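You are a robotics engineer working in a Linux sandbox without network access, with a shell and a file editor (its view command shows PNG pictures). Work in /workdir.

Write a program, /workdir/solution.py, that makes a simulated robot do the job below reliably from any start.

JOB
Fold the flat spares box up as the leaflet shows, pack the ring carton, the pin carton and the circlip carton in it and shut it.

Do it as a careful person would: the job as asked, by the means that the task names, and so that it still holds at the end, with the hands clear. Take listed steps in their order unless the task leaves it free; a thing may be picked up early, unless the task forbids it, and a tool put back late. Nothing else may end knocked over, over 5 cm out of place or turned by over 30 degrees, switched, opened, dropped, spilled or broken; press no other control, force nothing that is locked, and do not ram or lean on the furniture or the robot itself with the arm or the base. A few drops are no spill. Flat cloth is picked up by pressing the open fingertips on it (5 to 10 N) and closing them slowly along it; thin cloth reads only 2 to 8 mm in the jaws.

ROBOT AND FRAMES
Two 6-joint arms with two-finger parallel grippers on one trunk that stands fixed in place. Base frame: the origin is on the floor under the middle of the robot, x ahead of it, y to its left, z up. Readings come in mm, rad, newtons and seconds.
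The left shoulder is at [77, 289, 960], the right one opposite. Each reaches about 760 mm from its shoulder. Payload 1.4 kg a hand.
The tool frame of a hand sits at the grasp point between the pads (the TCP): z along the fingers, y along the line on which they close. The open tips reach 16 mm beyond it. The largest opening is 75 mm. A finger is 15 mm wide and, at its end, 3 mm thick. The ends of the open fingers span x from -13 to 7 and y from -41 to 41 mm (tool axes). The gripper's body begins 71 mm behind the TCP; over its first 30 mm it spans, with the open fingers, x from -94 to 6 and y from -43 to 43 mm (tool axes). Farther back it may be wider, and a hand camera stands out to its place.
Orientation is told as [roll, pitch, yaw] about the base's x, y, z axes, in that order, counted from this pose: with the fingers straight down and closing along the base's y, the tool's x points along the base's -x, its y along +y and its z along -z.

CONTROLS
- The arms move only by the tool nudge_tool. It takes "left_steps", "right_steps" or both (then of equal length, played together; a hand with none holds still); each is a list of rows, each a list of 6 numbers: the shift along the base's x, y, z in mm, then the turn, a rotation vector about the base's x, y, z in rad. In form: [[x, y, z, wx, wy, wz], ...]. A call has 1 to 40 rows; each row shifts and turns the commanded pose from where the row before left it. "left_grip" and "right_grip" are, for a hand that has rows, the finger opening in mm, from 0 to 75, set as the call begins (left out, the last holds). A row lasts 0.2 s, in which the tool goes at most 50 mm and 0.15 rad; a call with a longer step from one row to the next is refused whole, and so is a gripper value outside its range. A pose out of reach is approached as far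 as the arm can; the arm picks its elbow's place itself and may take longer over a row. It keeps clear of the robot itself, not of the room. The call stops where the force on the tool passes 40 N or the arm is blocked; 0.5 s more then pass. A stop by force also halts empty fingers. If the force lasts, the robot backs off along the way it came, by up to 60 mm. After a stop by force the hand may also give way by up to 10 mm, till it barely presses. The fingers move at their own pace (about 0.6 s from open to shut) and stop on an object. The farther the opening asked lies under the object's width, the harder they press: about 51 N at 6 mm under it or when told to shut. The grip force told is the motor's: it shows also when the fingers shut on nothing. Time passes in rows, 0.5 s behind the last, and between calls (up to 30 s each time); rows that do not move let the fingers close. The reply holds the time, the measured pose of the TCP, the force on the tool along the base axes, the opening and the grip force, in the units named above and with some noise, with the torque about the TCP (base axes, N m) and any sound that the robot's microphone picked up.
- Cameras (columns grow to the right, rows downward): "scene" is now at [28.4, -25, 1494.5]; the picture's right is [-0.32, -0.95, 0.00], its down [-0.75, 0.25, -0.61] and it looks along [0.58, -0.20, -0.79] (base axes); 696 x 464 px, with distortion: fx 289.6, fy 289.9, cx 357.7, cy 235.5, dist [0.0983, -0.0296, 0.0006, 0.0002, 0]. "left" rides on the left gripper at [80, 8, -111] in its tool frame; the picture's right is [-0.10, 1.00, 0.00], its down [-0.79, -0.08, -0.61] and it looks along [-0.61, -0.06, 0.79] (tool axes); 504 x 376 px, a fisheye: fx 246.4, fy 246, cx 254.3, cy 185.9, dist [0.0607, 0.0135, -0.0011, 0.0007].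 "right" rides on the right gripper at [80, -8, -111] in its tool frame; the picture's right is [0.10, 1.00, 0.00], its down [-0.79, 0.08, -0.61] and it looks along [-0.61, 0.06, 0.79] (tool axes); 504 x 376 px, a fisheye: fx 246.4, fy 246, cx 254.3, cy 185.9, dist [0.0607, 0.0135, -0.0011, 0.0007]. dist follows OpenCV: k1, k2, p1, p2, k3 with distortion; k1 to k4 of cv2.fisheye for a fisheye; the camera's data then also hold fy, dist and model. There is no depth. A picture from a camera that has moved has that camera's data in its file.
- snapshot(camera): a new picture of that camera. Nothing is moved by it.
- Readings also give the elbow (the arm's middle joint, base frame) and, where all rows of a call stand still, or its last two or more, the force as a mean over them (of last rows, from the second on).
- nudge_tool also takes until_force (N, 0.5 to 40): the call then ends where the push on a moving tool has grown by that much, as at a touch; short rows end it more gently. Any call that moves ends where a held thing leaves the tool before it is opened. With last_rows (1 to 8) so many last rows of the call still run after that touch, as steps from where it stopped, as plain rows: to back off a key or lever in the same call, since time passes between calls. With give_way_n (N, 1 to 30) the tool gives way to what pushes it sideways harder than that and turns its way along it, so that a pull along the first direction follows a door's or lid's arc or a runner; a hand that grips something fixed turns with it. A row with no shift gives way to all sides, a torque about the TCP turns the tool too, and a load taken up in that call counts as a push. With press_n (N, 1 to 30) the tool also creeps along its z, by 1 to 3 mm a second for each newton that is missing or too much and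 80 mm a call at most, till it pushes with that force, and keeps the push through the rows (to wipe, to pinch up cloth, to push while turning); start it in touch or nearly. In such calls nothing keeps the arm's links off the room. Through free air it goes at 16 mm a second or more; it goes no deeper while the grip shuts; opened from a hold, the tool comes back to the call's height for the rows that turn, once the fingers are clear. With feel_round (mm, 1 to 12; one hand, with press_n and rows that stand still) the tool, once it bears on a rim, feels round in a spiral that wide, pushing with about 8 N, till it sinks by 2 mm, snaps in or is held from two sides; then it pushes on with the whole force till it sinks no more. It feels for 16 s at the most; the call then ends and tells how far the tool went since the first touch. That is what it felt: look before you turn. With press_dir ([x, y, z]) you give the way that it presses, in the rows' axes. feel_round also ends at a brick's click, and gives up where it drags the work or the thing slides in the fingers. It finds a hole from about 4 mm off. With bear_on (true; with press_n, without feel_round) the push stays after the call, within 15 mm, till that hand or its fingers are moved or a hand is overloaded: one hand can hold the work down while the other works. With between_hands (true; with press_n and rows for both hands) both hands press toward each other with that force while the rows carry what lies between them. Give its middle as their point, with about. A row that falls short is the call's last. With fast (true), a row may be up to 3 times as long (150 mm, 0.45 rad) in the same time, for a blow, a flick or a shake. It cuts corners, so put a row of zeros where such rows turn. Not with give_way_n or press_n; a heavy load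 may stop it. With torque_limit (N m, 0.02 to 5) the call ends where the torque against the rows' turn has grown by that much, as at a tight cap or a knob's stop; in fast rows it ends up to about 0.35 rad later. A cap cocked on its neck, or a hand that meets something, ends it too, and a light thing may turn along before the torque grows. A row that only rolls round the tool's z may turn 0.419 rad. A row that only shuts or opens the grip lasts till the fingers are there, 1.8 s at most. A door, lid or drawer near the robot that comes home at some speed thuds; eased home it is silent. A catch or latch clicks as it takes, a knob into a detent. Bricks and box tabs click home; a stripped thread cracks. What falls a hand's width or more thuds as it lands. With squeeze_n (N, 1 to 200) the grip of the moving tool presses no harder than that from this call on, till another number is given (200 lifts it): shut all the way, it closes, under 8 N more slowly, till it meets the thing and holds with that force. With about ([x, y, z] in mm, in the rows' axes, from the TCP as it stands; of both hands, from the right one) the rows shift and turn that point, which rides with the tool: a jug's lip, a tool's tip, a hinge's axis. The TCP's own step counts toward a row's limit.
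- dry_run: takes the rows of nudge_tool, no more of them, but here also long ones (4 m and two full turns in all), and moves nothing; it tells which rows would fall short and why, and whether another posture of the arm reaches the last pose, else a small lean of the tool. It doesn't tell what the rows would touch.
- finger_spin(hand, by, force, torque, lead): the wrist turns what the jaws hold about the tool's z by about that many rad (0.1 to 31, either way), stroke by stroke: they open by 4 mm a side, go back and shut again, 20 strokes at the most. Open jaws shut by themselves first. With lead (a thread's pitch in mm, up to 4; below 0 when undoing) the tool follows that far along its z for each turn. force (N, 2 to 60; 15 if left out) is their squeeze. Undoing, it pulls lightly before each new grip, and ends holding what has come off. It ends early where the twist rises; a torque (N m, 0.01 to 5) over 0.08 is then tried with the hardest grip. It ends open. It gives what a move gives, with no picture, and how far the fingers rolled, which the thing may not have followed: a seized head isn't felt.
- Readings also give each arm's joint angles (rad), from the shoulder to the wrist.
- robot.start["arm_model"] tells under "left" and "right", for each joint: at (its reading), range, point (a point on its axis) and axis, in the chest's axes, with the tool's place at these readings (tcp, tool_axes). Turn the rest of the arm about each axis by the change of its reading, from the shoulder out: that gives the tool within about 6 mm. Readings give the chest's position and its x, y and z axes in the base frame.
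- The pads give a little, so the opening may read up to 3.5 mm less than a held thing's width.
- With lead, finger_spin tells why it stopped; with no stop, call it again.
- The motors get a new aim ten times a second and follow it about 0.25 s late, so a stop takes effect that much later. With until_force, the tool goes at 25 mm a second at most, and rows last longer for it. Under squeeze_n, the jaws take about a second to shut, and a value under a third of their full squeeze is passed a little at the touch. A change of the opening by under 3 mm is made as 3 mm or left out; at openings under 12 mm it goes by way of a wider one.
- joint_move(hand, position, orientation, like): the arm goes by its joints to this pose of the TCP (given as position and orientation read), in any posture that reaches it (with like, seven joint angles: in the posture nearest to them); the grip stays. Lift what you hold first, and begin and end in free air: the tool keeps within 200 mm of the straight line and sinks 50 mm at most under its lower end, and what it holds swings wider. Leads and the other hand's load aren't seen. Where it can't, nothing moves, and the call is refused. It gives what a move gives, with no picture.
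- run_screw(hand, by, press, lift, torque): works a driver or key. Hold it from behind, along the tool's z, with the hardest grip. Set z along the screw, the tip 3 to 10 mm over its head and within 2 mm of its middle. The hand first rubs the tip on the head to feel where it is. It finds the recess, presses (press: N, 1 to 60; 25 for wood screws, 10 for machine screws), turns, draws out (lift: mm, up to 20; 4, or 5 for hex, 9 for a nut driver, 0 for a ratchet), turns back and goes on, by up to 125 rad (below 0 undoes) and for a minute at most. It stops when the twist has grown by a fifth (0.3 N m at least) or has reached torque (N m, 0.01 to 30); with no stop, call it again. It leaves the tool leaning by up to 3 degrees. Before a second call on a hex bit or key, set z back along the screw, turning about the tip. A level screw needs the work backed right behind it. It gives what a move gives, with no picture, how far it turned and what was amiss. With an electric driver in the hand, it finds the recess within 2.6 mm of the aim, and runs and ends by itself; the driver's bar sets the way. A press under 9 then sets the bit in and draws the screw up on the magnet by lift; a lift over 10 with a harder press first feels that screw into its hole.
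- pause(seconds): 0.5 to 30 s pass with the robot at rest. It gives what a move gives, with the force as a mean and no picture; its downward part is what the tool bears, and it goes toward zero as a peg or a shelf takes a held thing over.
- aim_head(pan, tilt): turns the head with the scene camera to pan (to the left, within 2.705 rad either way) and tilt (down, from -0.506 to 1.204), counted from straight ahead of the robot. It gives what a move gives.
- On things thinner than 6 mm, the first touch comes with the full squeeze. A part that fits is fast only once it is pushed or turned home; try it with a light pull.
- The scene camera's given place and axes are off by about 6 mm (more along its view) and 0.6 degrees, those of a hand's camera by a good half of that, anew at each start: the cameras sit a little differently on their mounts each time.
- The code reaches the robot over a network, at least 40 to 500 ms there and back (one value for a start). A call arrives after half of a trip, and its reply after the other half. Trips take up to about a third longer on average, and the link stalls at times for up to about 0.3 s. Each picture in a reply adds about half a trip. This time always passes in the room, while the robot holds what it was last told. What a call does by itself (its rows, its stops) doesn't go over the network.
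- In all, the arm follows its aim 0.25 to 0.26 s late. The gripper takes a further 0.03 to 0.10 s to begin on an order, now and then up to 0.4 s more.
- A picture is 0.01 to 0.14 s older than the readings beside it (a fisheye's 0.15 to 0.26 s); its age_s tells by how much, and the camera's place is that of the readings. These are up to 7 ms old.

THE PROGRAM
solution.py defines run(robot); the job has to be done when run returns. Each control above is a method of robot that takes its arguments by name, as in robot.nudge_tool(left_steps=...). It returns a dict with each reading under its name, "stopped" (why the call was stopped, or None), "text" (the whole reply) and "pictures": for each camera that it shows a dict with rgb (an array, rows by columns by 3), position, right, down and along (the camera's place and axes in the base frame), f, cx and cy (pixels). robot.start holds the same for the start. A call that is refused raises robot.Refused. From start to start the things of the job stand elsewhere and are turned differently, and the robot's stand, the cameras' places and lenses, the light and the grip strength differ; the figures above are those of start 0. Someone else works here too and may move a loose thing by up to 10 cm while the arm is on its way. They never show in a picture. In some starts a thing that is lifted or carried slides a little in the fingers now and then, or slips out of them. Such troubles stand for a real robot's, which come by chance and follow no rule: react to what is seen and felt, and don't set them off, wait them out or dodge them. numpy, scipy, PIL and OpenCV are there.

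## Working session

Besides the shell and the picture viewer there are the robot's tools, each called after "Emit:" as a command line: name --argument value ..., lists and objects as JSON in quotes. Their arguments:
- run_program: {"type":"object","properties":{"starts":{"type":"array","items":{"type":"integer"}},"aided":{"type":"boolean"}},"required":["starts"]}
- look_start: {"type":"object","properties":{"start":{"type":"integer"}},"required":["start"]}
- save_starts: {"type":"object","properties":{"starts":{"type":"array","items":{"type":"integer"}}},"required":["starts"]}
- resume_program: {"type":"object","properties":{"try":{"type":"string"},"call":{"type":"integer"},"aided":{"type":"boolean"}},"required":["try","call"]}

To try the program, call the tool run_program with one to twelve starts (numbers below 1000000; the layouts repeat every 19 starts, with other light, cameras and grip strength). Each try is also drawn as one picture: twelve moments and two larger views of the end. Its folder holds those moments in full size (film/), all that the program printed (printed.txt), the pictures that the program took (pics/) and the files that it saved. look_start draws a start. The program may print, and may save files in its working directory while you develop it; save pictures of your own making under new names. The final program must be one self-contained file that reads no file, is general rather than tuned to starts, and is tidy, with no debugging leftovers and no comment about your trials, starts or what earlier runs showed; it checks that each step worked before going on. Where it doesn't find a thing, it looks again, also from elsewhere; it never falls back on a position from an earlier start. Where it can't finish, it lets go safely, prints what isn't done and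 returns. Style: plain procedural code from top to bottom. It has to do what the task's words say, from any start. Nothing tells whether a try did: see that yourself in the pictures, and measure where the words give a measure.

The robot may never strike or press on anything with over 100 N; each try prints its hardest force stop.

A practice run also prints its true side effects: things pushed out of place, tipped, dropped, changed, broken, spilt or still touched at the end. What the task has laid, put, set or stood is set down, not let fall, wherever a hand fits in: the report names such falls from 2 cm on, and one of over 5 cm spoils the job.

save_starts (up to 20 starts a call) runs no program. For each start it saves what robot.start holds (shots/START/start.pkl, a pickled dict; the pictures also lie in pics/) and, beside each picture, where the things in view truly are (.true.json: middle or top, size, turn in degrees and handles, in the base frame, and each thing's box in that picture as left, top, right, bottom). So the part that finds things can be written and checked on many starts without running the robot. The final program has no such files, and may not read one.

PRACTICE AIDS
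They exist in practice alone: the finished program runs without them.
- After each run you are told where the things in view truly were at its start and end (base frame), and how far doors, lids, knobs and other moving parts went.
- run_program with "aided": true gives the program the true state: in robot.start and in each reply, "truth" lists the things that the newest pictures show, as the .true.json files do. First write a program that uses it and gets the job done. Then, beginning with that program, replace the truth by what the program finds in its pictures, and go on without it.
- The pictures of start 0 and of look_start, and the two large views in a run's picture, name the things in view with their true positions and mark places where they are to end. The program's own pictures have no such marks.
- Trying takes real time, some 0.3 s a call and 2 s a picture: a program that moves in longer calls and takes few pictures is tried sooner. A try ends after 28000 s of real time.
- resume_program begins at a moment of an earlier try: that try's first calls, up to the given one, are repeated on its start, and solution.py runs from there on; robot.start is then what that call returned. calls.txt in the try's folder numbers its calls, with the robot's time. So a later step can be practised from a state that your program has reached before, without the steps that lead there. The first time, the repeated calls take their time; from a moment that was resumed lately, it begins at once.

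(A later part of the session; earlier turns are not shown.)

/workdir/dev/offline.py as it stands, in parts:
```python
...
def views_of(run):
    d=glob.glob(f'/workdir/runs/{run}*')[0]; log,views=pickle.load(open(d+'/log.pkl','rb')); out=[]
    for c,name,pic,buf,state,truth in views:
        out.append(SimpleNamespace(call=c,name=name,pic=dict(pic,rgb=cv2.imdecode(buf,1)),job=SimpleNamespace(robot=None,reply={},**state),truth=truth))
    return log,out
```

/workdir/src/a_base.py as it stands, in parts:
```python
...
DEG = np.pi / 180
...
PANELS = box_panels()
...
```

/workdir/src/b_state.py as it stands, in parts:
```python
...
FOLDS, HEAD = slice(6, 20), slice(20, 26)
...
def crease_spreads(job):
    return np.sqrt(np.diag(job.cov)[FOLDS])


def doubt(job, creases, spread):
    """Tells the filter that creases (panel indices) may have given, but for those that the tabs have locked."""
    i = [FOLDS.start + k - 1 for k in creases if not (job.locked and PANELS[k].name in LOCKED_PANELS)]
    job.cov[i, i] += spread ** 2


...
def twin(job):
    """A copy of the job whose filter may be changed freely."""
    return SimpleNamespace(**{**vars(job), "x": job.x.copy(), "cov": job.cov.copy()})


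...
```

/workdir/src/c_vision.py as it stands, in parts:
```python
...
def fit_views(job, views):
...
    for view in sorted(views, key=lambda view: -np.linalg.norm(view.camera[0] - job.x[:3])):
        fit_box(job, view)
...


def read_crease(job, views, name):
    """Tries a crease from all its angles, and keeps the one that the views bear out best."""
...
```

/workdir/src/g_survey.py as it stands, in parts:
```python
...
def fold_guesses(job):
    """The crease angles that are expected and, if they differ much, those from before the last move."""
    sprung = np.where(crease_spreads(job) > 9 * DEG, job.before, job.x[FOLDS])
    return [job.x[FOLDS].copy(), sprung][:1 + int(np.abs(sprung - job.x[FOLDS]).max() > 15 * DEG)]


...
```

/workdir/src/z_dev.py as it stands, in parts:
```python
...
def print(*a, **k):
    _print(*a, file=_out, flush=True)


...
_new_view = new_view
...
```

View /workdir/runs/118_start131/film.png

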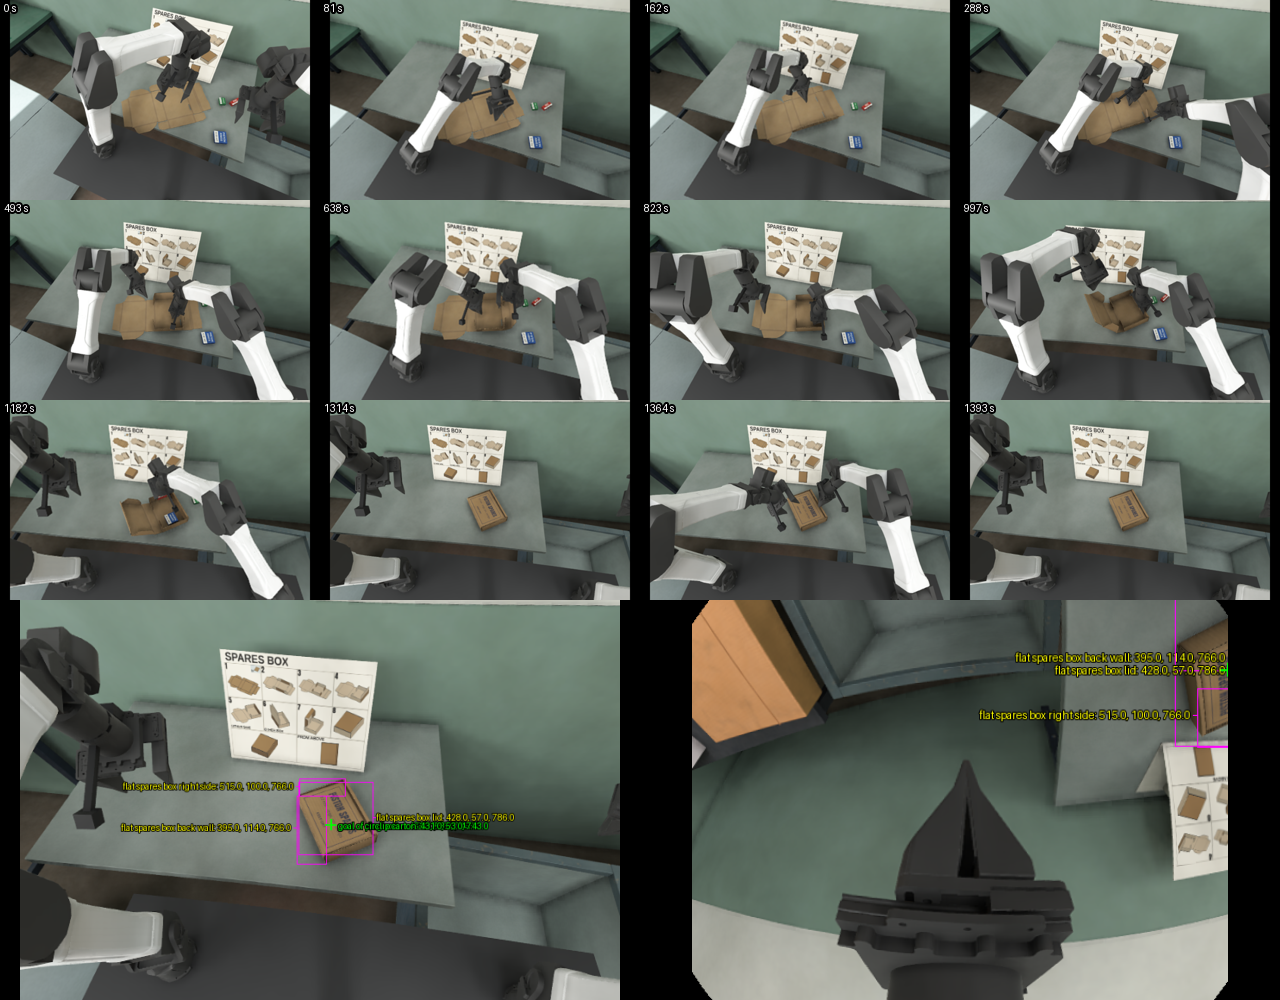

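```bash
cd /workdir && cat src/n_shut.py
```

```text
# ---------------------------------------------------------------- shutting the lid

TUCK_LID = 64 * DEG  # the lid's angle at which the flap is pushed over the front wall


def lid_track(job, u, bases, count, every=1):
    """Tool poses (candidate, stage) in which the open hand's front finger brings the lid up and over till it is ajar."""
    back, lid = fold(job, "back") / DEG, fold(job, "lid") / DEG
    edge = place(present_panels(job)[INDEX["lid"]], [0, 252.6, 0])[2] - table_height(job)
    pitch = np.interp(edge, [60, 76], [-22, -36])
    # Rows: back wall, lid and the hand's pitch in degrees, the finger's depth past the lid's edge, and its push.
    # The finger goes low early: from higher up it would bend the lid first, and the wings would jam on the back ears.
    rows = np.array([(back, lid, pitch, 22, 0.8), (max(45, back + 5), max(24, lid), -36, 75, 1.5),
                     (88, max(24, lid), -36, 80, 2.2), (90, max(52, lid + 3), -34, 70, 1.6)])
    table = between(rows, np.interp(np.linspace(*rows[[0, 3], :2].sum(1), count), rows[:, :2].sum(1), range(4)))
    stages = [folded(job, dict(back=row[0] * DEG, lid=row[1] * DEG)) for row in table]
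    box = box_pose(job.x)[1]
    turns = table[:, 2:3] * DEG * box[:, 0]
    rots = turn(turns) @ bases[:, None]
    points = claw_points(WIDE, [-np.sign(bases[0, :, 1] @ box[:, 1])])[::every]
    lids = [poses[INDEX["lid"]] for poses in stages]
    positions = [touch_positions(rots[:, k], points, place(lid, [u, 252.6, 0]), lid[1][:, 1], lid[1][:, 2], table[k, 3])[0]
                 for k, lid in enumerate(lids)]
    normals = np.array([lid[1][:, 2] for lid in lids])
    return SimpleNamespace(stages=stages, points=np.stack(positions, 1), rots=rots, turns=turns, normals=normals,
                           forces=table[:, 4:] * normals, steering=0.08)


def lid_stop(job, position, rot, angle):
    """The tool's position, in line with position, at which its rear finger stands just behind the back wall
    and its front finger holds the lid down to angle."""
    box = box_pose(job.x)
    claws = turned(box[1].T @ rot, claw_points(WIDE))
    front = claws[:, 1] < np.median(claws[:, 1])
    v = WALL_V + 5 - claws[~front, 1].min()
    out = np.array([0, np.cos(angle), np.sin(angle)])
    height = (HALF_CARD - ((claws[front] + [0, v - WALL_V, -WALL_H]) @ out).min()) / out[2]
    return place(box, [local(box, position)[0], v, height])


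def tuck_track(job, u):
    """The track on which a fingertip pushes the flap upright."""
    back, lid, flap = (fold(job, name) for name in ("back", "lid", "flap"))
    stages = [folded(job, dict(flap=angle)) for angle in np.linspace(flap, 1.5 * np.pi - back - lid, 12)]
    inward = box_pose(job.x)[1][:, 1]
    points = np.array([place(poses[INDEX["flap"]], [u, 292, -HALF_CARD]) for poses in stages]) - 8 * EZ
    points[:, 2] = np.maximum(points[:, 2], job.x[2] + 55)
    return SimpleNamespace(points=np.vstack([points, points[-1] + 6 * inward]), normals=np.tile(inward, (13, 1)),
                           forces=np.outer([*np.linspace(1, 3.5, 12), 4], inward), steering=0.08)


def tuck_choices(job, hand):
    inward = box_pose(job.x)[1][:, 1]
    rots = tool_choices(heading_of(inward), [15], np.arange(-36, 37, 12), [90, 270])
    tips = TIP + 2.5 * np.sign(rots[:, :, 1] @ inward)[:, None] * EY
    us = np.repeat([-20, 0, 20], len(rots))
    rots, tips = np.tile(rots, (3, 1, 1)), np.tile(tips, (3, 1))
    points = in_box(job, us[:, None, None] * EX + [[0, -100, 76], [0, -56, 62]])
    stages = [folded(job, dict(back=np.pi / 2, lid=TUCK_LID, flap=flap * DEG)) for flap in (57, 115)]
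    rated = path_costs(job, hand, points - np.einsum("nij,nj->ni", rots, tips)[:, None], np.repeat(rots[:, None], 2, 1),
                       0, stages, 4 * inward, ("flap", "lid", *FRONT_PANELS), FINGER_SIDE != 0)
    rated.rots, rated.tips, rated.us = rots[rated.keep], tips[rated.keep], us[rated.keep]
    rated.costs += 1 + rated.rots[:, 2, 2] + 0.005 * np.abs(rated.us)
    return rated


def plan_shut(job, move):
    tucks, options = {hand: tuck_choices(job, hand) for hand in HANDS}, []
    touched = ["lid", "flap", "back", "back ear-", "back ear+"]
    for u, twist in grid_points([-30, 0, 30], [90, 270], [0])[:, :2]:
        bases = tool_choices(box_heading(job, -EY), [0], np.arange(-30, 31, 10), [twist])
        track = lid_track(job, u, bases, 7, 3)
        start = track.points[:, :1] - 35 * track.rots[:, :1, :, 2] - 8 * track.normals[0]
        stops = [[lid_stop(job, position, rot, angle) for angle in (TUCK_LID, np.pi / 2)]
                 for position, rot in zip(track.points[:, -1], track.rots[:, -1])]
        positions, rots = np.concatenate([start, track.points, stops], 1), track.rots[:, [0, *range(7), 6, 6]]
        forces = np.vstack([np.zeros(3), track.forces, -2 * EZ, -6 * EZ])
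        for hand in HANDS:
            rated = path_costs(job, hand, positions, rots, WIDE, track.stages[:1] + track.stages, forces, touched,
                               FINGER_SIDE != 0)
            rated.costs += 3 * (1 + bases[rated.keep, 2, 2]) + 0.003 * abs(u)
            tuck = tucks[OTHER[hand]]
            for i in best_few(rated, 6) if len(tuck.keep) else ():
                costs = (tuck.costs + crowding(arms_gap(tuck.balls, rated.balls[i, -2:]).min(1), 16, 40)
                         + crowding(arms_gap(tuck.aimed, rated.aimed[i, -2:]).min(1), 14, 30))
                k = costs.argmin()
                pusher = SimpleNamespace(hand=OTHER[hand], rot=tuck.rots[k], tip=tuck.tips[k], at=tuck.us[k])
                options.append(SimpleNamespace(hand=hand, cost=rated.costs[i] + costs[k], balls=rated.balls[i, :-2],
                                               aimed=rated.aimed[i, :-2], rot=bases[rated.keep[i]], tip=np.zeros(3), at=u,
                                               points=track.points[0], forces=track.forces, pusher=pusher))
    return pair_up(job, options, "rim", track.stages)


def bring_lid_over(job, plan):
    hand = plan.hand
    track = lid_track(job, plan.at, plan.rot[None], 20)
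    rot = track.rots[0, 0]
    travel(job, hand, (track.points[0, 0] - 35 * rot[:, 2] - 8 * track.normals[0], rot), WIDE)
    glance(job, hand)
    track = lid_track(job, plan.at, plan.rot[None], 20)
    track.points = track.points[0]
    slide(job, hand, (track.points[0] - 6 * track.normals[0], track.rots[0, 0]), 8)
    expect(job, "back", 70 * DEG, 15 * DEG)
    expect(job, "lid", 40 * DEG, 15 * DEG)
    if push_along(job, plan, track, 30, 1, 25)[0] < 17:
        raise Failed("the lid did not come over")
    plan.rot = track.rots[0, -1]
    expect(job, "back", 88 * DEG, 2 * DEG)
    expect(job, "lid", 52 * DEG, 5 * DEG)
    expect(job, "flap", min(fold(job, "flap"), 65 * DEG), 6 * DEG)


def lower_lid(job, plan, angle, force):
    """Presses the lid down to an angle. Returns the force that it last took."""
    here, down = tool_pose(job, plan.hand)[0], np.tile(-EZ, (4, 1))
    goal = lid_stop(job, here, plan.rot, angle)
    track = SimpleNamespace(points=np.linspace([*goal[:2], here[2]], goal, 4), normals=down, forces=force * down, steering=0.05)
    expect(job, "lid", angle, 4 * DEG)
    return push_along(job, plan, track, 12, 4, 15)[1] if here[2] > goal[2] + 1 else force * down[0]


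def set_lid_ajar(job, plan):
    """Holds the lid so high that the upright flap clears the front wall, and corrects it by eye."""
    force = lower_lid(job, plan, TUCK_LID, 1.6)
    for _ in range(4):
        glance(job, plan.pusher.hand)
        miss = fold(job, "back") + fold(job, "lid") - np.pi / 2 - TUCK_LID
        if abs(miss) < 2.5 * DEG:
            return
        goal = tool_pose(job, plan.hand)[0] + np.clip(70 * miss, -8, 14) * EZ
        through(job, plan.hand, [goal] * 2, plan.rot, plan.tip, [force] * 2, rest=1)
        expect(job, "lid", fold(job, "lid") - miss, 5 * DEG)
    glance(job, plan.pusher.hand)


def draw_back(job, hand, offsets):
    """Takes a hand off the box through offsets in the box frame, as far as it reaches."""
    position, rot = tool_pose(job, hand)
    job.arms[hand].holds = None
    points = position + np.array(offsets) @ box_pose(job.x)[1].T
    reached = np.cumprod(motor_joints(job, hand, points, np.tile(rot, (len(points), 1, 1)))[1] > 0) > 0
    if reached.any():
        through(job, hand, points[reached], rot, np.zeros(3), free=True)
    if not reached.all():
        stand_off(job, hand, 20)


def tuck_flap(job, plan):
    """While one hand holds the lid ajar, the other pushes the flap upright and keeps it so till it is in the box."""
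    pusher, holder = plan.pusher, job.arms[plan.hand]
    draw_back(job, pusher.hand, [(0, 0, 0), (0, -2, 3), (0, -14, 8), (0, -28, 16), (0, -40, 24)])
    travel(job, pusher.hand, at_tip(in_box(job, [pusher.at, -100, 76]), pusher.rot, pusher.tip))
    loosen(job, 5)
    set_lid_ajar(job, plan)
    track = tuck_track(job, pusher.at)
    slide(job, pusher.hand, at_tip(track.points[0] - 5 * track.normals[0], pusher.rot, pusher.tip), 8, tip=pusher.tip)
    holder.holds, holder.hold_aim = np.zeros(3), holder.aim.copy()
    pusher.force = push_along(job, pusher, track, 9, 1.5, 12)[1]
    holder.holds = None
    reach = box_tip(job, pusher)[1]
    if reach < -60:
        raise Failed("the flap did not go over the front wall")
    for angle, back in ((70, 2.5), (75, 4.25), (80, 5.5)):
        lean_on(job, pusher, [pusher.at, reach - back, 56], [0, 3.5, 0], 2)
        lower_lid(job, plan, angle * DEG, 4)
    draw_back(job, pusher.hand, [(0, -1, 0), (0, -5, 3), (0, -14, 10), (0, -25, 25)])


def shut_lid(job, move, plan):
    take_hold(job, plan)
    bring_lid_over(job, plan)
    tuck_flap(job, plan)
    lower_lid(job, plan, 92 * DEG, 5)
    wait(job, 3)
    draw_back(job, plan.hand, [(0, min(up, 10), up) for up in (1, 3, 5, 8, 11, 14, 18, 22, 35, 50)])
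    for name, angle in (("back", 88), ("lid", 93), ("flap", 86)):
        expect(job, name, angle * DEG, 20 * DEG)


def is_shut(job):
    """With the hands clear, looks whether the lid lies on the box and hides the cartons."""
    let_go(job)
    doubt(job, PANELS[INDEX["flap"]].line, 20 * DEG)
    view = look_again(job)
    return (fold(job, "back") + fold(job, "lid") > 172 * DEG
            and not any(find_carton(job, view, name, job.x[:3], 90) for name in CARTON_SIZE))


def shut_box(job):
    move = SimpleNamespace(planner=plan_shut, player=shut_lid, liked=FLAT_STANDS + WING_STANDS, fair=1.8, panel="flap")
    for attempt in range(7):
        try_move(job, move, attempt)
        if is_shut(job):
            return
        if attempt % 2 and min(fold(job, "flap") - 43 * DEG, fold(job, "wing-") - 76 * DEG, fold(job, "wing+") - 76 * DEG) < 0:
            fold_wings(job)
    raise Failed("the lid does not stay shut")


# ---------------------------------------------------------------- the job

STEPS = [("finding the flat box", survey),
         ("standing the side walls up", raise_sides),
         ("folding the ears in", fold_ears),
         ("raising the front wall", raise_front),
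         ("rolling the inner wall over till its tabs click", lock_front),
         ("squaring the back ears", square_back_ears),
         ("raising the back wall", raise_back),
         ("folding the lid's wings and flap", fold_wings),
         ("packing the cartons", pack_cartons),
         ("shutting the lid", shut_box)]


def run(robot):
    job = new_job(robot)
    for k, (_, step) in enumerate(STEPS):
        try:
            step(job)
        except (Failed, robot.Refused) as trouble:
            print(f"Stopped, as {trouble}. Not done: {'; '.join(what for what, _ in STEPS[k:])}.")
            break
    else:
        print("The box is folded, packed and shut.")
    try:
        let_go(job)
    except (Failed, robot.Refused) as trouble:
        print(f"The hands are not both clear, as {trouble}.")
```

```bash
cd /workdir && sed -n 150,298p src/c_vision.py; cat src/g_survey.py
```

```text
    """Fits the box's edges to one picture, and corrects the filter if enough of them are found."""
    slope = np.vstack([np.eye(len(job.x))[:20], view.slope])
    jitter = [0.3] * 3 + [0.0005 if view.name == "scene" else 0.0012] * 3
    prior = slope @ job.cov @ slope.T + np.diag(np.r_[[1e-12] * 20, np.square(jitter)])
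    weight = np.linalg.inv(prior)
    change, posterior, shown, sought, count = np.zeros(26), prior, 0, 0, 0
    for shrink in (1.0, 0.7, 0.5, 0.3, 0.18, 0.1, 0.05, 0.0, 0.0):
        state = job.x[:20] + change[:20]
        camera = shifted_camera(view_camera(job, view), change[20:])
        poses = panel_poses(box_pose(state), state[FOLDS])
        edges = visible_edges(view, camera, poses)
        if len(edges.panel) < 8:
            break
        view.card = card_warmth(view, edges)
        slopes = edge_slopes(edges, camera, poses)
        noise = np.hypot(0.45, 0.5 * edges.scale)
        leeway = np.sqrt(np.maximum(np.einsum("ni,ij,nj->n", slopes, shrink ** 2 * prior + posterior * (shrink < 1),
                                             slopes), 0))
        spread = np.minimum(np.hypot(leeway, 1.5 * noise), 22)
        found, ok = strongest(*edge_strength(view, edges, np.ceil(2.2 * spread.max())), spread, 0.05)
        step = np.zeros(26)
        for width in (1.5, 1.0, 0.6, 0.4):
            miss = found - slopes @ step
            tolerance = np.hypot(width * np.minimum(leeway, 22), 1.3 * noise)
            trust = ok * np.where(edges.backed, 0.5, 1.0) / (1 + (miss / tolerance) ** 2) ** 2
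            trust = trust / (2.0 * np.hypot(noise, 0.25 * shrink * leeway)) ** 2
            posterior = np.linalg.inv(weight + slopes.T @ (slopes * trust[:, None]))
            step = posterior @ (slopes.T @ (trust * found) - weight @ change)
        change = change + step
        good = ok & (np.abs(found - slopes @ step) < 2.5 * noise)
        count, shown, sought = good.sum(), good[~edges.backed].sum(), (~edges.backed).sum()
    view.fit = SimpleNamespace(count=count, shown=shown, sought=sought)
    if count >= 25 and shown > 0.5 * sought:
        absorb(job, slope, prior, change, posterior)


def fit_share(views):
    """The share of the box's outline that fitted views show, which is low too if they show little of it."""
    return sum(view.fit.shown for view in views) / max(sum(view.fit.sought for view in views), 25)


def dark_lines(view, edges):
    """By how much the picture is darker on the edges than to both sides of them, as it is on cut card."""
    across = np.arange(-2, 2.1, 0.5) + (1.5 + 1.5 * edges.scale)[:, None, None] * [[-1], [0], [1]]
    light = sample(view.light, edges.pixels[:, None, None] + edges.normal[:, None, None] * across[..., None])
    return np.nan_to_num(np.minimum(light[:, 0], light[:, 2]) - light[:, 1]).max(1, initial=0)


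def card_area(view, camera, poses):
    """The area (cm^2) within the panels' outline that has the colour of card, less the area that has not."""
    if view.cardness is None:
        view.cardness = soft(view.warmth - view.card + 0.2, 0.08) * (view.mask < 0.5)
    covered = np.zeros(view.mask.shape, np.uint8)
    for panel, pose in zip(PANELS, poses):
        cv2.fillPoly(covered, [(project(view.picture, camera, place(pose, panel.ring)) * 16).astype(np.int32)], 1, shift=4)
    return view.cardness[covered > 0].sum() * (np.linalg.norm(camera[0] - poses[0][0]) / view.picture["f"] / 10) ** 2


def view_support(job, view):
    """How well a view bears the box out, by the edges that it shows or lacks and by the card's area."""
    camera, poses = view_camera(job, view), present_panels(job)
    edges = visible_edges(view, camera, poses, 0)
    shown = np.minimum(np.maximum(edge_strength(view, edges, 1.5)[1].max(1, initial=0), dark_lines(view, edges)) / 0.2, 1)
    votes = np.where(edges.backed, 1.5 * shown - 0.6, 0.6 * shown - 0.45)
    return votes @ np.clip(2 * edges.scale, 0.4, 1) + card_area(view, camera, poses) / 3


def fit_views(job, views):
    """Fits the box to several views, the farthest first. Returns the support that it then has."""
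    for view in sorted(views, key=lambda view: -np.linalg.norm(view.camera[0] - job.x[:3])):
        fit_box(job, view)
    return sum(view_support(job, view) for view in views)


def read_crease(job, views, name):
    """Tries a crease from all its angles, and keeps the one that the views bear out best."""
    k, curl, found = INDEX[name] - 1, name == "rim", []

    def angle_of(state):
        return fold(state, name) + curl * fold(state, "inner")

    def suppose(state, angle, spread):
        return expect_curl(state, angle, spread) if curl else expect(state, name, angle, spread)

    before = crease_spreads(job)[k]
    for angle in (angle_of(job), *np.arange(-12, {"rim": 181, "back": 97, "lid": 97}.get(name, 121), 12) * DEG):
        trial = twin(job)
        suppose(trial, angle, 7 * DEG)
        score = fit_views(trial, views) + 3 * (not found) - ((angle_of(trial) - angle_of(job)) / before) ** 2 / 8
        found.append((score, angle_of(trial), crease_spreads(trial)[k]))
    _, angle, spread = max(found)
    suppose(job, angle, 5 * DEG if spread < 5 * DEG else before)


def read_creases(job, views):
    """Fits the box to several views, searching for each crease that is in doubt. Returns its support."""
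    for k in np.flatnonzero(crease_spreads(job) > 9 * DEG):
        if PANELS[k + 1].name != "inner":
            read_crease(job, views, PANELS[k + 1].name)
    return fit_views(job, views)


def finger_outline(opening):
    """Points on the fingers' outline as their own camera sees it, with the edges' directions and outsides."""
    rows = []
    for side in (1, -1):
        for z in np.arange(13.0, -10, -2):
            back, front = (np.interp(-z, -FINGER[:, 0], FINGER[:, k]) for k in (1, 2))
            thick = 3 + 0.05 * (16 - z) + 0.003 * (16 - z) ** 2
            rows.append([back, side * opening / 2, z, 0.8, 0, 1, 0, -side, 0])
            rows.append([front, side * (opening / 2 + thick), z, -0.08, -side * 0.15, 1, 0, side, 0])
        for y in (1.0, 1.4, 1.8):
            rows.append([6, side * (opening / 2 + y), 16, 0, 1, 0, 0, 0, 1])
    rows = np.array(rows)
    return rows[:, :3], rows[:, 3:6], rows[:, 6:]


def fit_fingers(job, hand, picture):
    """Finds how the hand's camera sits on its mount from where it sees the open fingers."""
    points, along, away = finger_outline(job.arms[hand].opening)
    light = np.exp(colour_maps(picture)[1])
    slope = np.eye(len(job.x))[ARM[hand]][-6:]
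    prior = slope @ job.cov @ slope.T
    weight = np.linalg.inv(prior)
    change = np.zeros(6)
    for spread in (7.0, 5.0, 3.0, 2.0, 1.5, 1.5):
        camera = shifted_camera(camera_mount(job, hand), change)
        pixels = project(picture, camera, points)
        gradient = np.stack([project(picture, camera, points + e) - pixels for e in np.eye(3)], -1)
        normal = unit(np.einsum("nij,nj->ni", gradient, along)[:, ::-1] * [1, -1])
        normal *= np.sign(np.einsum("ni,nij,nj->n", normal, gradient, away))[:, None]
        g = np.einsum("ni,nij->nj", normal, gradient)
        offsets = np.arange(-2.5 * spread - 1, 2.5 * spread + 1.1, 0.5)
        profile = sample(light, pixels[:, None] + normal[:, None] * offsets[:, None])
        rise = (profile[:, 4:] - profile[:, :-4]) / 150 * (profile[:, :-4] < 120)
        found, ok = strongest(offsets[2:-2], np.nan_to_num(rise), np.full(len(points), spread), 0.1)
        slopes = np.hstack([-g, -np.cross(points - camera[0], g)])
        step = np.zeros(6)
        for tolerance in (spread, spread / 2):
            trust = ok / (1 + ((found - slopes @ step) / tolerance) ** 2) ** 2 / 0.8 ** 2
            posterior = np.linalg.inv(weight + slopes.T @ (slopes * trust[:, None]))
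            step = posterior @ (slopes.T @ (trust * found) - weight @ change)
        change = change + step
    share = (ok & (np.abs(found) < 1.2)).mean()
    if share > 0.7:
        absorb(job, slope, prior, change, posterior)
    return share > 0.7


# ---------------------------------------------------------------- looking round

def take_view(job, name):
    return new_view(job, name, take_picture(job, name))


def look(job, name):
    """Takes a picture and corrects the filter by the box's edges in it."""
    view = take_view(job, name)
    fit_box(job, view)
    return view


def best_fit(job, views, leeways):
    """A copy of the job that is fitted to the views. Each leeway (shift, creases) is tried till one fits well."""
    fits = []
    for shift, folds in leeways:
        trial = twin(job)
        loosen(trial, shift, folds)
        fits.append((read_creases(trial, views), trial, [view.fit for view in views]))
        if min(fit_share(views), fit_share(views[:1])) > 0.8:
            break
    _, trial, found = max(fits, key=lambda fit: fit[0])
    for view, fit in zip(views, found):
        view.fit = fit
    return trial


def glance(job, hand):
    """Checks the box with a hand's camera, and with the other cameras too if anything is in doubt.

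    Returns the share of the box's outline that the hand's camera bears out.
    """
    loosen(job, 1.0, 0.5 * DEG)
    views, trial = [take_view(job, hand)], twin(job)
    fit_box(trial, views[0])
    if crease_spreads(job).max() > 6 * DEG or fit_share(views) < 0.75:
        views += [take_view(job, name) for name in (OTHER[hand], "scene")]
        trial = best_fit(job, views, [(0, 0), (6, 4 * DEG)])
    if fit_share(views) < 0.65 and fit_share(views[2:]) < 0.85:
        raise Failed("the box does not look as it should")
    job.x, job.cov = trial.x, trial.cov
    return fit_share(views[:1])


def aim_head(job, pan):
    take_reply(job, job.robot.aim_head(pan=float(pan), tilt=1.0))


def fold_guesses(job):
    """The crease angles that are expected and, if they differ much, those from before the last move."""
    sprung = np.where(crease_spreads(job) > 9 * DEG, job.before, job.x[FOLDS])
    return [job.x[FOLDS].copy(), sprung][:1 + int(np.abs(sprung - job.x[FOLDS]).max() > 15 * DEG)]


def locate_box(job, near, reach, yaws):
    """Searches the head camera's pictures for the box. Returns the view that shows it."""
    for pan in (0.0, -0.5, 0.5):
        aim_head(job, heading_of(near) + pan)
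        view = take_view(job, "scene")
        for folds in fold_guesses(job):
            trial = twin(job)
            trial.x[FOLDS] = folds
            score, x, y, yaw = find_box(trial, view, near, reach, yaws)
            trial.x[STAND] = x, y, wrap(yaw)
            loosen(trial, shift=12)
            read_creases(trial, [view])
            if score > 0.3 and fit_share([view]) > 0.65:
                job.x, job.cov = trial.x, trial.cov
                return view
    raise Failed("the box was not found")


def look_again(job):
    """With the hands parked, finds where the box is and how it is folded. Returns the head camera's view."""
    loosen(job, 4, 5 * DEG)
    aim_head(job, heading_of(job.x))
    views, fits = [take_view(job, name) for name in ("scene", *HANDS)], []
    for folds in fold_guesses(job):
        trial = twin(job)
        trial.x[FOLDS] = folds
        read_creases(trial, views)
        doubt(trial, 1 + np.flatnonzero((crease_spreads(job) > 9 * DEG) | (job.x[FOLDS] > 30 * DEG)), 12 * DEG)
        fits.append((read_creases(trial, views), fit_share(views[:1]), trial))
    _, share, trial = max(fits, key=lambda fit: fit[0])
    if share > 0.85:
        job.x, job.cov = trial.x, trial.cov
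    else:
        locate_box(job, job.x[:2], 200, job.x[5] + np.arange(-60, 61, 4) * DEG)
        read_creases(job, views)
    return views[0]


def view_pose(job, hand, target, distance, twist=0.0, sideways=0.0):
    """A clear pose from which the hand's camera sees target just beyond the fingertips, or None."""
    toward = bearing(hand, target)
    eye, axes = camera_mount(job, hand)
    for lean in np.arange(0, 1.0, 0.1):
        rot = hand_rotation(toward + twist, np.hypot(lean, sideways), toward + np.arctan2(sideways, lean))
        position = target - rot @ (eye + distance * unit(axes @ [0, -0.2, 1]))
        position[2] = max(position[2], job.x[2] + 75)
        q, room = motor_joints(job, hand, position, rot)
        if room > 0.12 and hand_gaps(job, hand, q[None], WIDE, present_panels(job))[1][0] > 25:
            return position, rot
    return None


def calibrate(job, hand):
    """Looks at the flat blank from several postures, which shows the arm's and the camera's errors."""
    fingers = 0
    for twist, sideways, distance in ((0, 0, 300), (0.9, 0.3, 260), (-0.9, -0.3, 260), (0, 0, 235)):
        pose = view_pose(job, hand, in_box(job, [0, 30, 0]), distance, twist, sideways)
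        if pose is None:
            continue
        travel(job, hand, pose, WIDE)
        wait(job, 0.5)
        picture = take_picture(job, hand)
        if fingers < 2:
            fingers += fit_fingers(job, hand, picture)
        view, trial = new_view(job, hand, picture), twin(job)
        fit_box(trial, view)
        if fit_share([view]) > 0.7:
            job.x, job.cov = trial.x, trial.cov
        else:
            park(job, hand)
            look_again(job)
    park(job, hand)


def note_cartons(job, view, names):
    """Notes where a view shows these cartons. Returns those that it does not show."""
    return [name for name in names if not find_carton(job, view, name, np.array([420.0, 0, 0]), 480)]


def search_cartons(job, names):
    """Looks for cartons with the head, then with the hands' cameras. Returns those that were not found."""
    for pan in (-0.4, 0.3):
        if names:
            aim_head(job, pan)
            names = note_cartons(job, look(job, "scene"), names)
    aim_head(job, heading_of(job.x))
    for hand, x, y in (("right", 270, -120), ("right", 480, -120), ("left", 270, 150), ("left", 480, 150)):
        pose = view_pose(job, hand, np.array([x, y, job.x[2]]), 330) if names else None
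        if pose is not None:
            travel(job, hand, pose, WIDE)
            names = note_cartons(job, look(job, hand), names)
            park(job, hand)
    return names


def survey(job):
    """Finds the blank, the leaflet, the table and the cartons, and the errors of the arms and cameras."""
    paths = {hand: line(tool_pose(job, hand), park_pose(hand), rows=12) for hand in HANDS}
    follow(job, paths, {hand: WIDE for hand in HANDS}, free=True)
    view = locate_box(job, np.array([400.0, 80.0]), 400, np.arange(0, 360, 4) * DEG)
    for pan in (0.7, -0.3):
        if find_leaflet(job, view):
            break
        aim_head(job, pan)
        view = look(job, "scene")
    for hand in HANDS:
        calibrate(job, hand)
    aim_head(job, heading_of(job.x))
    view = look(job, "scene")
    find_leaflet(job, view)
    find_table(job, view)
    search_cartons(job, note_cartons(job, view, CARTON_SIZE))
    note_footing(job)
```

```bash
cd /workdir && cat dev/bench.py dev/offline.py; sed -n 76,90p runs/118_start134/out.txt | cut -c1-200; sed -n 60,70p runs/118_start137/out.txt | cut -c1-200; sed -n '390,398p' runs/118_start134/calls.txt | cut -c1-250; sed -n '316,325p' runs/118_start137/calls.txt | cut -c1-250
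```

```text
"""bench.py VARIANT RUNGLOB: the crease search on recorded views against the truth"""
exec(open('/workdir/dev/offline.py').read())
import time
cv2.setNumThreads(1)
var=sys.argv[1]; res=[]
s=open('/workdir/src/c_vision.py').read()
if 0:
    exec(s[s.index('def read_crease('):s.index('def read_creases')].replace("((angle_of(trial) - angle_of(job)) / before) ** 2 / 2","3 * np.log1p(((angle_of(trial) - angle_of(job)) / before) ** 2 / 2)"))
if 0:
    def fit_views(job,views):
        for view in sorted(views,key=lambda v:-np.linalg.norm(v.camera[0]-job.x[:3])): fit_box(job,view)
        return sum(edge_support(job,view) for view in views)
for d in sorted(glob.glob('/workdir/runs/'+sys.argv[2])):
    run=os.path.basename(d); log,V=views_of(run); i=0
    while i<len(V)-2:
        g=V[i:i+3]
        if g[2].call-g[0].call==2 and len({v.name for v in g})==3:
            i+=3; job=g[0].job
            if crease_spreads(job).max()<9*DEG: continue
            T={}; [T.update(v.truth) for v in g]
            t=np.array([T.get(n,{}).get('now',np.nan) for n in TRUE_NAMES])
            doubted=crease_spreads(job)>9*DEG
            if (np.abs(t-job.x[FOLDS]/DEG)[~doubted]>12).any(): continue
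            views=[_new_view(u.job,u.name,u.pic) for u in g]
            t0=time.process_time(); _read(job,views)
            res.append((run,g[0].call,t,job.x[FOLDS]/DEG,doubted,_fit_share(views),time.process_time()-t0))
        else: i+=1
pickle.dump(res,open('/tmp/bench_%s.pkl'%var,'wb'))
"""loads the built solution without running it; make(start) gives a job at the true layout"""
import sys,pickle,json,glob,os
os.chdir('/tmp'); src=open('/workdir/solution.py').read(); exec(compile(src,'solution.py','exec')); print=_print
def make(s):
    st=pickle.load(open(f'/workdir/shots/{s}/start.pkl','rb')); job=new_job(SimpleNamespace(start=st))
    T={}
    for f in glob.glob(f'/workdir/shots/{s}/**/*.true.json',recursive=True):
        for t in json.load(open(f))['things']: T[t['name']]=t
    b=T['flat spares box']; job.x[[0,1,5]]=*b['centre'][:2],b['yaw']*DEG
    view=_new_view(job,'scene',st['pictures']['scene']); find_leaflet(job,view)
    job.table=(np.array([-500.,-1000]),10.,np.ones((200,200),np.float32))
    job.cartons={k[:-7]:(np.array(t['centre']),spin(2,t['yaw']*DEG)) for k,t in T.items() if 'carton' in k}
    for h in HANDS: job.arms[h].q=solve_joints(h,*park_pose(h))[0]
    return job
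def load(run,label):
    d=glob.glob(f'/workdir/runs/{run}*')[0]; n,state,_=pickle.load(open(f'{d}/ckpt_{label}.pkl','rb'))
    state.setdefault('tried',[])
    return SimpleNamespace(robot=None,reply={},**state)
def views_of(run):
    d=glob.glob(f'/workdir/runs/{run}*')[0]; log,views=pickle.load(open(d+'/log.pkl','rb')); out=[]
    for c,name,pic,buf,state,truth in views:
        out.append(SimpleNamespace(call=c,name=name,pic=dict(pic,rgb=cv2.imdecode(buf,1)),job=SimpleNamespace(robot=None,reply={},**state),truth=truth))
    return log,out
 334 >> slide l at [-103.  -30.   24.] from [452. 179. -23.] to [440.  60.  -0.]
 338 l 66/77 box 457 181 y-23 (-6 -2 +0)
 346 l 80/82 box 443 61 y-1 (-4 -2 +0)
 346 >> roll inner: r 0.1/1.4 at 0 z [ 13.  -0. -99.] hold [ 0. 40.] [ 19. -65. -74.] var 0.0 5s
 350 r 41/53 box 443 61 y-1 (-4 -1 +1)
       pushed 98% 9.6 N  fe- 126 fe+ 126 fr 98 rim 53 in 12
   [393] heard: click, click
   [394] stopped in row 1 (right hand): the force on the tool passed its limit at 40 N (the readings are from after the stop); the commanded pose is now the measured one
 398 r 59/65 box 443 59 y-1 (-4 +1 +0) s- 89 fe- 90 s+ 89 fe+ 90 fr 90 rim 80 in 99
--- square_back_ears at call 398, clock 1002
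 398 >> stroke back ear-: l 0.0/1.8 at [-141.  110.] z [ -9. -22. -97.] hold [-32. -20.] [ -3.  31. -95.] var 0.0 1s
 404 l 62/82 box 443 59 y-1 (-5 -0 +0)
       pushed 98% 0.5 N  be- 153
 413 l 77/80 box 443 59 y-1 (-4 -0 +1) be- 90/85
 413 >> stroke back ear+: l 0.2/1.8 at [141. 110.] z [ 21. -42. -88.] hold [-64. -20.] [ 28.  27. -92.] var 0.0 1s
 267 r 120/129 box 388 93 y0 (+6 -5 -0) fe- 76 fe+ 75/81 fr 36 rim 6 in 1
--- lock_front at call 267, clock 611
 267 >> roll inner: r 0.0/0.8 at 0 z [ 13.  -0. -99.] hold [ 0. 40.] [0. 0. 0.] var 0.0 1s
 269 r 60/62 box 388 93 y0 (+7 -6 +0)
       pushed 98% 9.5 N  fe- 131 s+ 71 fe+ 132 fr 100 rim 51 in 12
   [320] heard: click, click
   [321] stopped in row 1 (right hand): the force on the tool passed its limit at 40 N (the readings are from after the stop); the commanded pose is now the measured one
 325 r 60/63 box 389 92 y0 (+5 -5 -0) s- 89 fe- 90 s+ 89 fe+ 90 fr 90 rim 81 in 98
--- square_back_ears at call 325, clock 785
 325 >> stroke back ear-: l 0.0/1.3 at [-141.  110.] z [-10. -22. -97.] hold [  0. -20.] [ -6.  31. -95.] var 0.0 1s
 331 l 89/95 box 389 92 y0 (+6 -6 +0)
390 987.3 s nudge_tool
391 989.7 s nudge_tool
392 992.1 s nudge_tool
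393 994.6 s nudge_tool
394 995.6 s nudge_tool
395 998.1 s nudge_tool
396 1000.4 s nudge_tool
397 1002.2 s nudge_tool
398 1002.5 s snapshot
316 768.5 s nudge_tool
317 770.8 s nudge_tool
318 773.1 s nudge_tool
319 775.4 s nudge_tool
320 778.2 s nudge_tool
321 779.1 s nudge_tool
322 780.8 s nudge_tool
323 782.9 s nudge_tool
324 784.8 s nudge_tool
325 784.9 s snapshot
```

```bash
cd /workdir && cat > dev/dbg_lid.py <<'EOF'
exec(open('/workdir/dev/offline.py').read())
log,V=views_of(sys.argv[1]); c=int(sys.argv[2])
g=[v for v in V if c-2<=v.call<=c]; print([(v.call,v.name) for v in g])
job=g[0].job; np.set_printoptions(precision=0,suppress=True,linewidth=200)
print(job.x[FOLDS]/DEG); print(crease_spreads(job)/DEG); print(job.before/DEG)
views=[_new_view(u.job,u.name,u.pic) for u in g]
for folds in fold_guesses(job):
    trial=twin(job); trial.x[FOLDS]=folds
    s=_read(trial,views); print('first',s,trial.x[FOLDS]/DEG,_fit_share(views[:1]),_fit_share(views))
    doubt(trial, 1 + np.flatnonzero((crease_spreads(job) > 9 * DEG) | (job.x[FOLDS] > 30 * DEG)), 12 * DEG)
    for k in np.flatnonzero(crease_spreads(trial) > 9 * DEG):
        if PANELS[k + 1].name != "inner":
            read_crease(trial, views, PANELS[k + 1].name); print('   ',PANELS[k+1].name,trial.x[FOLDS]/DEG)
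    s=fit_views(trial,views); print('second',s,trial.x[FOLDS]/DEG,_fit_share(views[:1]),_fit_share(views))
cv2.imwrite('/workdir/pic.png',g[0].pic['rgb'][...,::-1])
EOF
python3 dev/dbg_lid.py 118_start131 635; cat src/z_dev.py | head -93
```

```text
[(633, 'right'), (635, 'scene')]
[89. 90. 91. 88. 89. 90. 91. 80. 99. 88. 93. 86. 88. 87.]
[ 0.  1.  5.  0.  1.  5.  0.  1.  1. 29. 29. 29.  5.  5.]
[89. 90. 91. 88. 89. 90. 91. 79. 99. 19. 24. 60. 88. 87.]
first 182.43966192354515 [ 89.  90.  91.  88.  89.  90.  91.  80.  99.  76. 101.  57.  88.  87.] 0.7777777777777778 0.7932203389830509
    back ear- [ 89.  90.  91.  88.  89.  90.  91.  80.  99.  76. 101.  57.  88.  87.]
    back ear+ [ 89.  90.  91.  88.  89.  90.  91.  80.  99.  76. 101.  57.  88.  87.]
    back [ 89.  90.  91.  88.  89.  90.  91.  80.  99.  76. 101.  57.  88.  87.]
    lid [ 89.  90.  91.  88.  89.  90.  91.  80.  99.  76. 101.  57.  88.  87.]
    flap [ 89.  90.  91.  88.  89.  90.  91.  80.  99.  76. 101.  56.  88.  87.]
    wing- [ 89.  90.  91.  88.  89.  90.  91.  80.  99.  76. 101.  56.  88.  87.]
    wing+ [ 89.  90.  91.  88.  89.  90.  91.  80.  99.  76. 101.  56.  88.  87.]
second 182.95062447228344 [ 89.  90.  91.  88.  89.  90.  91.  80.  99.  75. 102.  55.  90.  87.] 0.62 0.7468354430379747
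first 181.44503520435288 [ 89.  90.  91.  88.  89.  90.  91.  80.  99.  76. 101.  57.  88.  87.] 0.7590361445783133 0.7878787878787878
    back ear- [ 89.  90.  91.  88.  89.  90.  91.  80.  99.  76. 101.  57.  88.  87.]
    back ear+ [ 89.  90.  91.  88.  89.  90.  91.  80.  99.  76. 101.  57.  88.  87.]
    back [ 89.  90.  91.  88.  89.  90.  91.  80.  99.  76. 101.  57.  88.  87.]
    lid [ 89.  90.  91.  88.  89.  90.  91.  80.  99.  76. 100.  57.  88.  87.]
    flap [ 89.  90.  91.  88.  89.  90.  91.  80.  99.  76. 100.  56.  88.  87.]
    wing- [ 89.  90.  91.  88.  89.  90.  91.  80.  99.  76. 100.  56. 108.  87.]
    wing+ [ 89.  90.  91.  88.  89.  90.  91.  80.  99.  76. 100.  56. 108.  87.]
second 186.3846782573038 [ 89.  90.  91.  88.  89.  90.  91.  80.  99.  76. 102.  56. 108.  87.] 0.6326530612244898 0.7515923566878981
# ---------------------------------------------------------------- DEV HARNESS
import pickle, copy, base64, time, traceback
np.set_printoptions(precision=1, suppress=True, linewidth=200)
DEV = SimpleNamespace(calls=0, log=[], truth={}, views=[], moved=True, step='')


_out = open('out.txt', 'w')
_print = print


def print(*a, **k):
    _print(*a, file=_out, flush=True)


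class Proxy:
    def __init__(self, robot):
        self._r = robot
        self.start = robot.start
        self.Refused = robot.Refused

    def __getattr__(self, name):
        f = getattr(self._r, name)

        def call(**kw):
            DEV.calls += 1
            r = f(**kw)
            if name == 'snapshot' and DEV.moved:
                DEV.truth = {}
            DEV.moved = name != 'snapshot'
            for t in r.get('truth', []) or []:
                DEV.truth[t['name'].replace('flat spares box ', '')] = t
            DEV.log.append((DEV.calls, name, kw, {k: v for k, v in r.items() if k != 'pictures'}))
            if name != 'snapshot':
                extra = [l for l in r['text'].split('\n') if not l.startswith(('clock', 'left_', 'right_', 'chest', 'head pan', 'left joints', 'right joints', 'stops so far'))]
                if extra:
                    print('   [%d]' % DEV.calls, ' | '.join(extra)[:260])
            return r
        return call


TRUE_NAMES = ['left side', 'left front ear', 'left back ear', 'right side', 'right front ear', 'right back ear', 'front wall', 'wall top', 'inner wall', 'back wall', 'lid', 'lid flap', 'left lid wing', 'right lid wing']
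SHORT = ['s-', 'fe-', 'be-', 's+', 'fe+', 'be+', 'fr', 'rim', 'in', 'bk', 'lid', 'flp', 'w-', 'w+']


def frozen(job):
    return {k: copy.deepcopy(v) for k, v in vars(job).items() if k not in ('robot', 'reply')}


_new_view = new_view


def new_view(job, name, picture):
    ok, buf = cv2.imencode('.png', picture['rgb'])
    DEV.views.append((DEV.calls, name, {k: v for k, v in picture.items() if k != 'rgb'}, buf, frozen(job), dict(DEV.truth)))
    return _new_view(job, name, picture)


def ckpt(job, label, step=None, quiet=False):
    pickle.dump((DEV.calls, frozen(job), step or label), open('ckpt_%s.pkl' % label, 'wb'))
    if not quiet: print('--- %s at call %d, clock %.0f' % (label, DEV.calls, job.reply.get('clock', 0)))


def dev_job(robot):
    robot = Proxy(robot)
    if RESUME is None:
        return new_job(robot), None
    label, blob = RESUME
    DEV.calls, state, step = pickle.loads(base64.b64decode(blob))
    label = label or step
    [vars(a).setdefault('asked', 75.0) for a in state['arms'].values()]
    [vars(a).setdefault('taken', None) for a in state['arms'].values()]
    state.setdefault('before', state['x'][FOLDS].copy())
    state.setdefault('footing', cv2.convexHull(np.array([[200,-190],[400,-180],[630,0],[630,400],[250,150]],np.float32)))
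    return SimpleNamespace(robot=robot, reply=robot.start, **state), label


def run(robot):
    job, label = dev_job(robot)
    try:
        for name, step in DEV_STEPS:
            if label is not None and name != label:
                continue
            label = None
            ckpt(job, name)
            DEV.step = name
            step(job)
        ckpt(job, 'end')
        let_go(job)
    except Exception:
        print(''.join(l for l in traceback.format_exc(limit=-4).splitlines(True) if l.startswith('  File') or not l.startswith(' ')))
        ckpt(job, 'fail')
    finally:
        pickle.dump((DEV.log, DEV.views), open('log.pkl', 'wb'))
```

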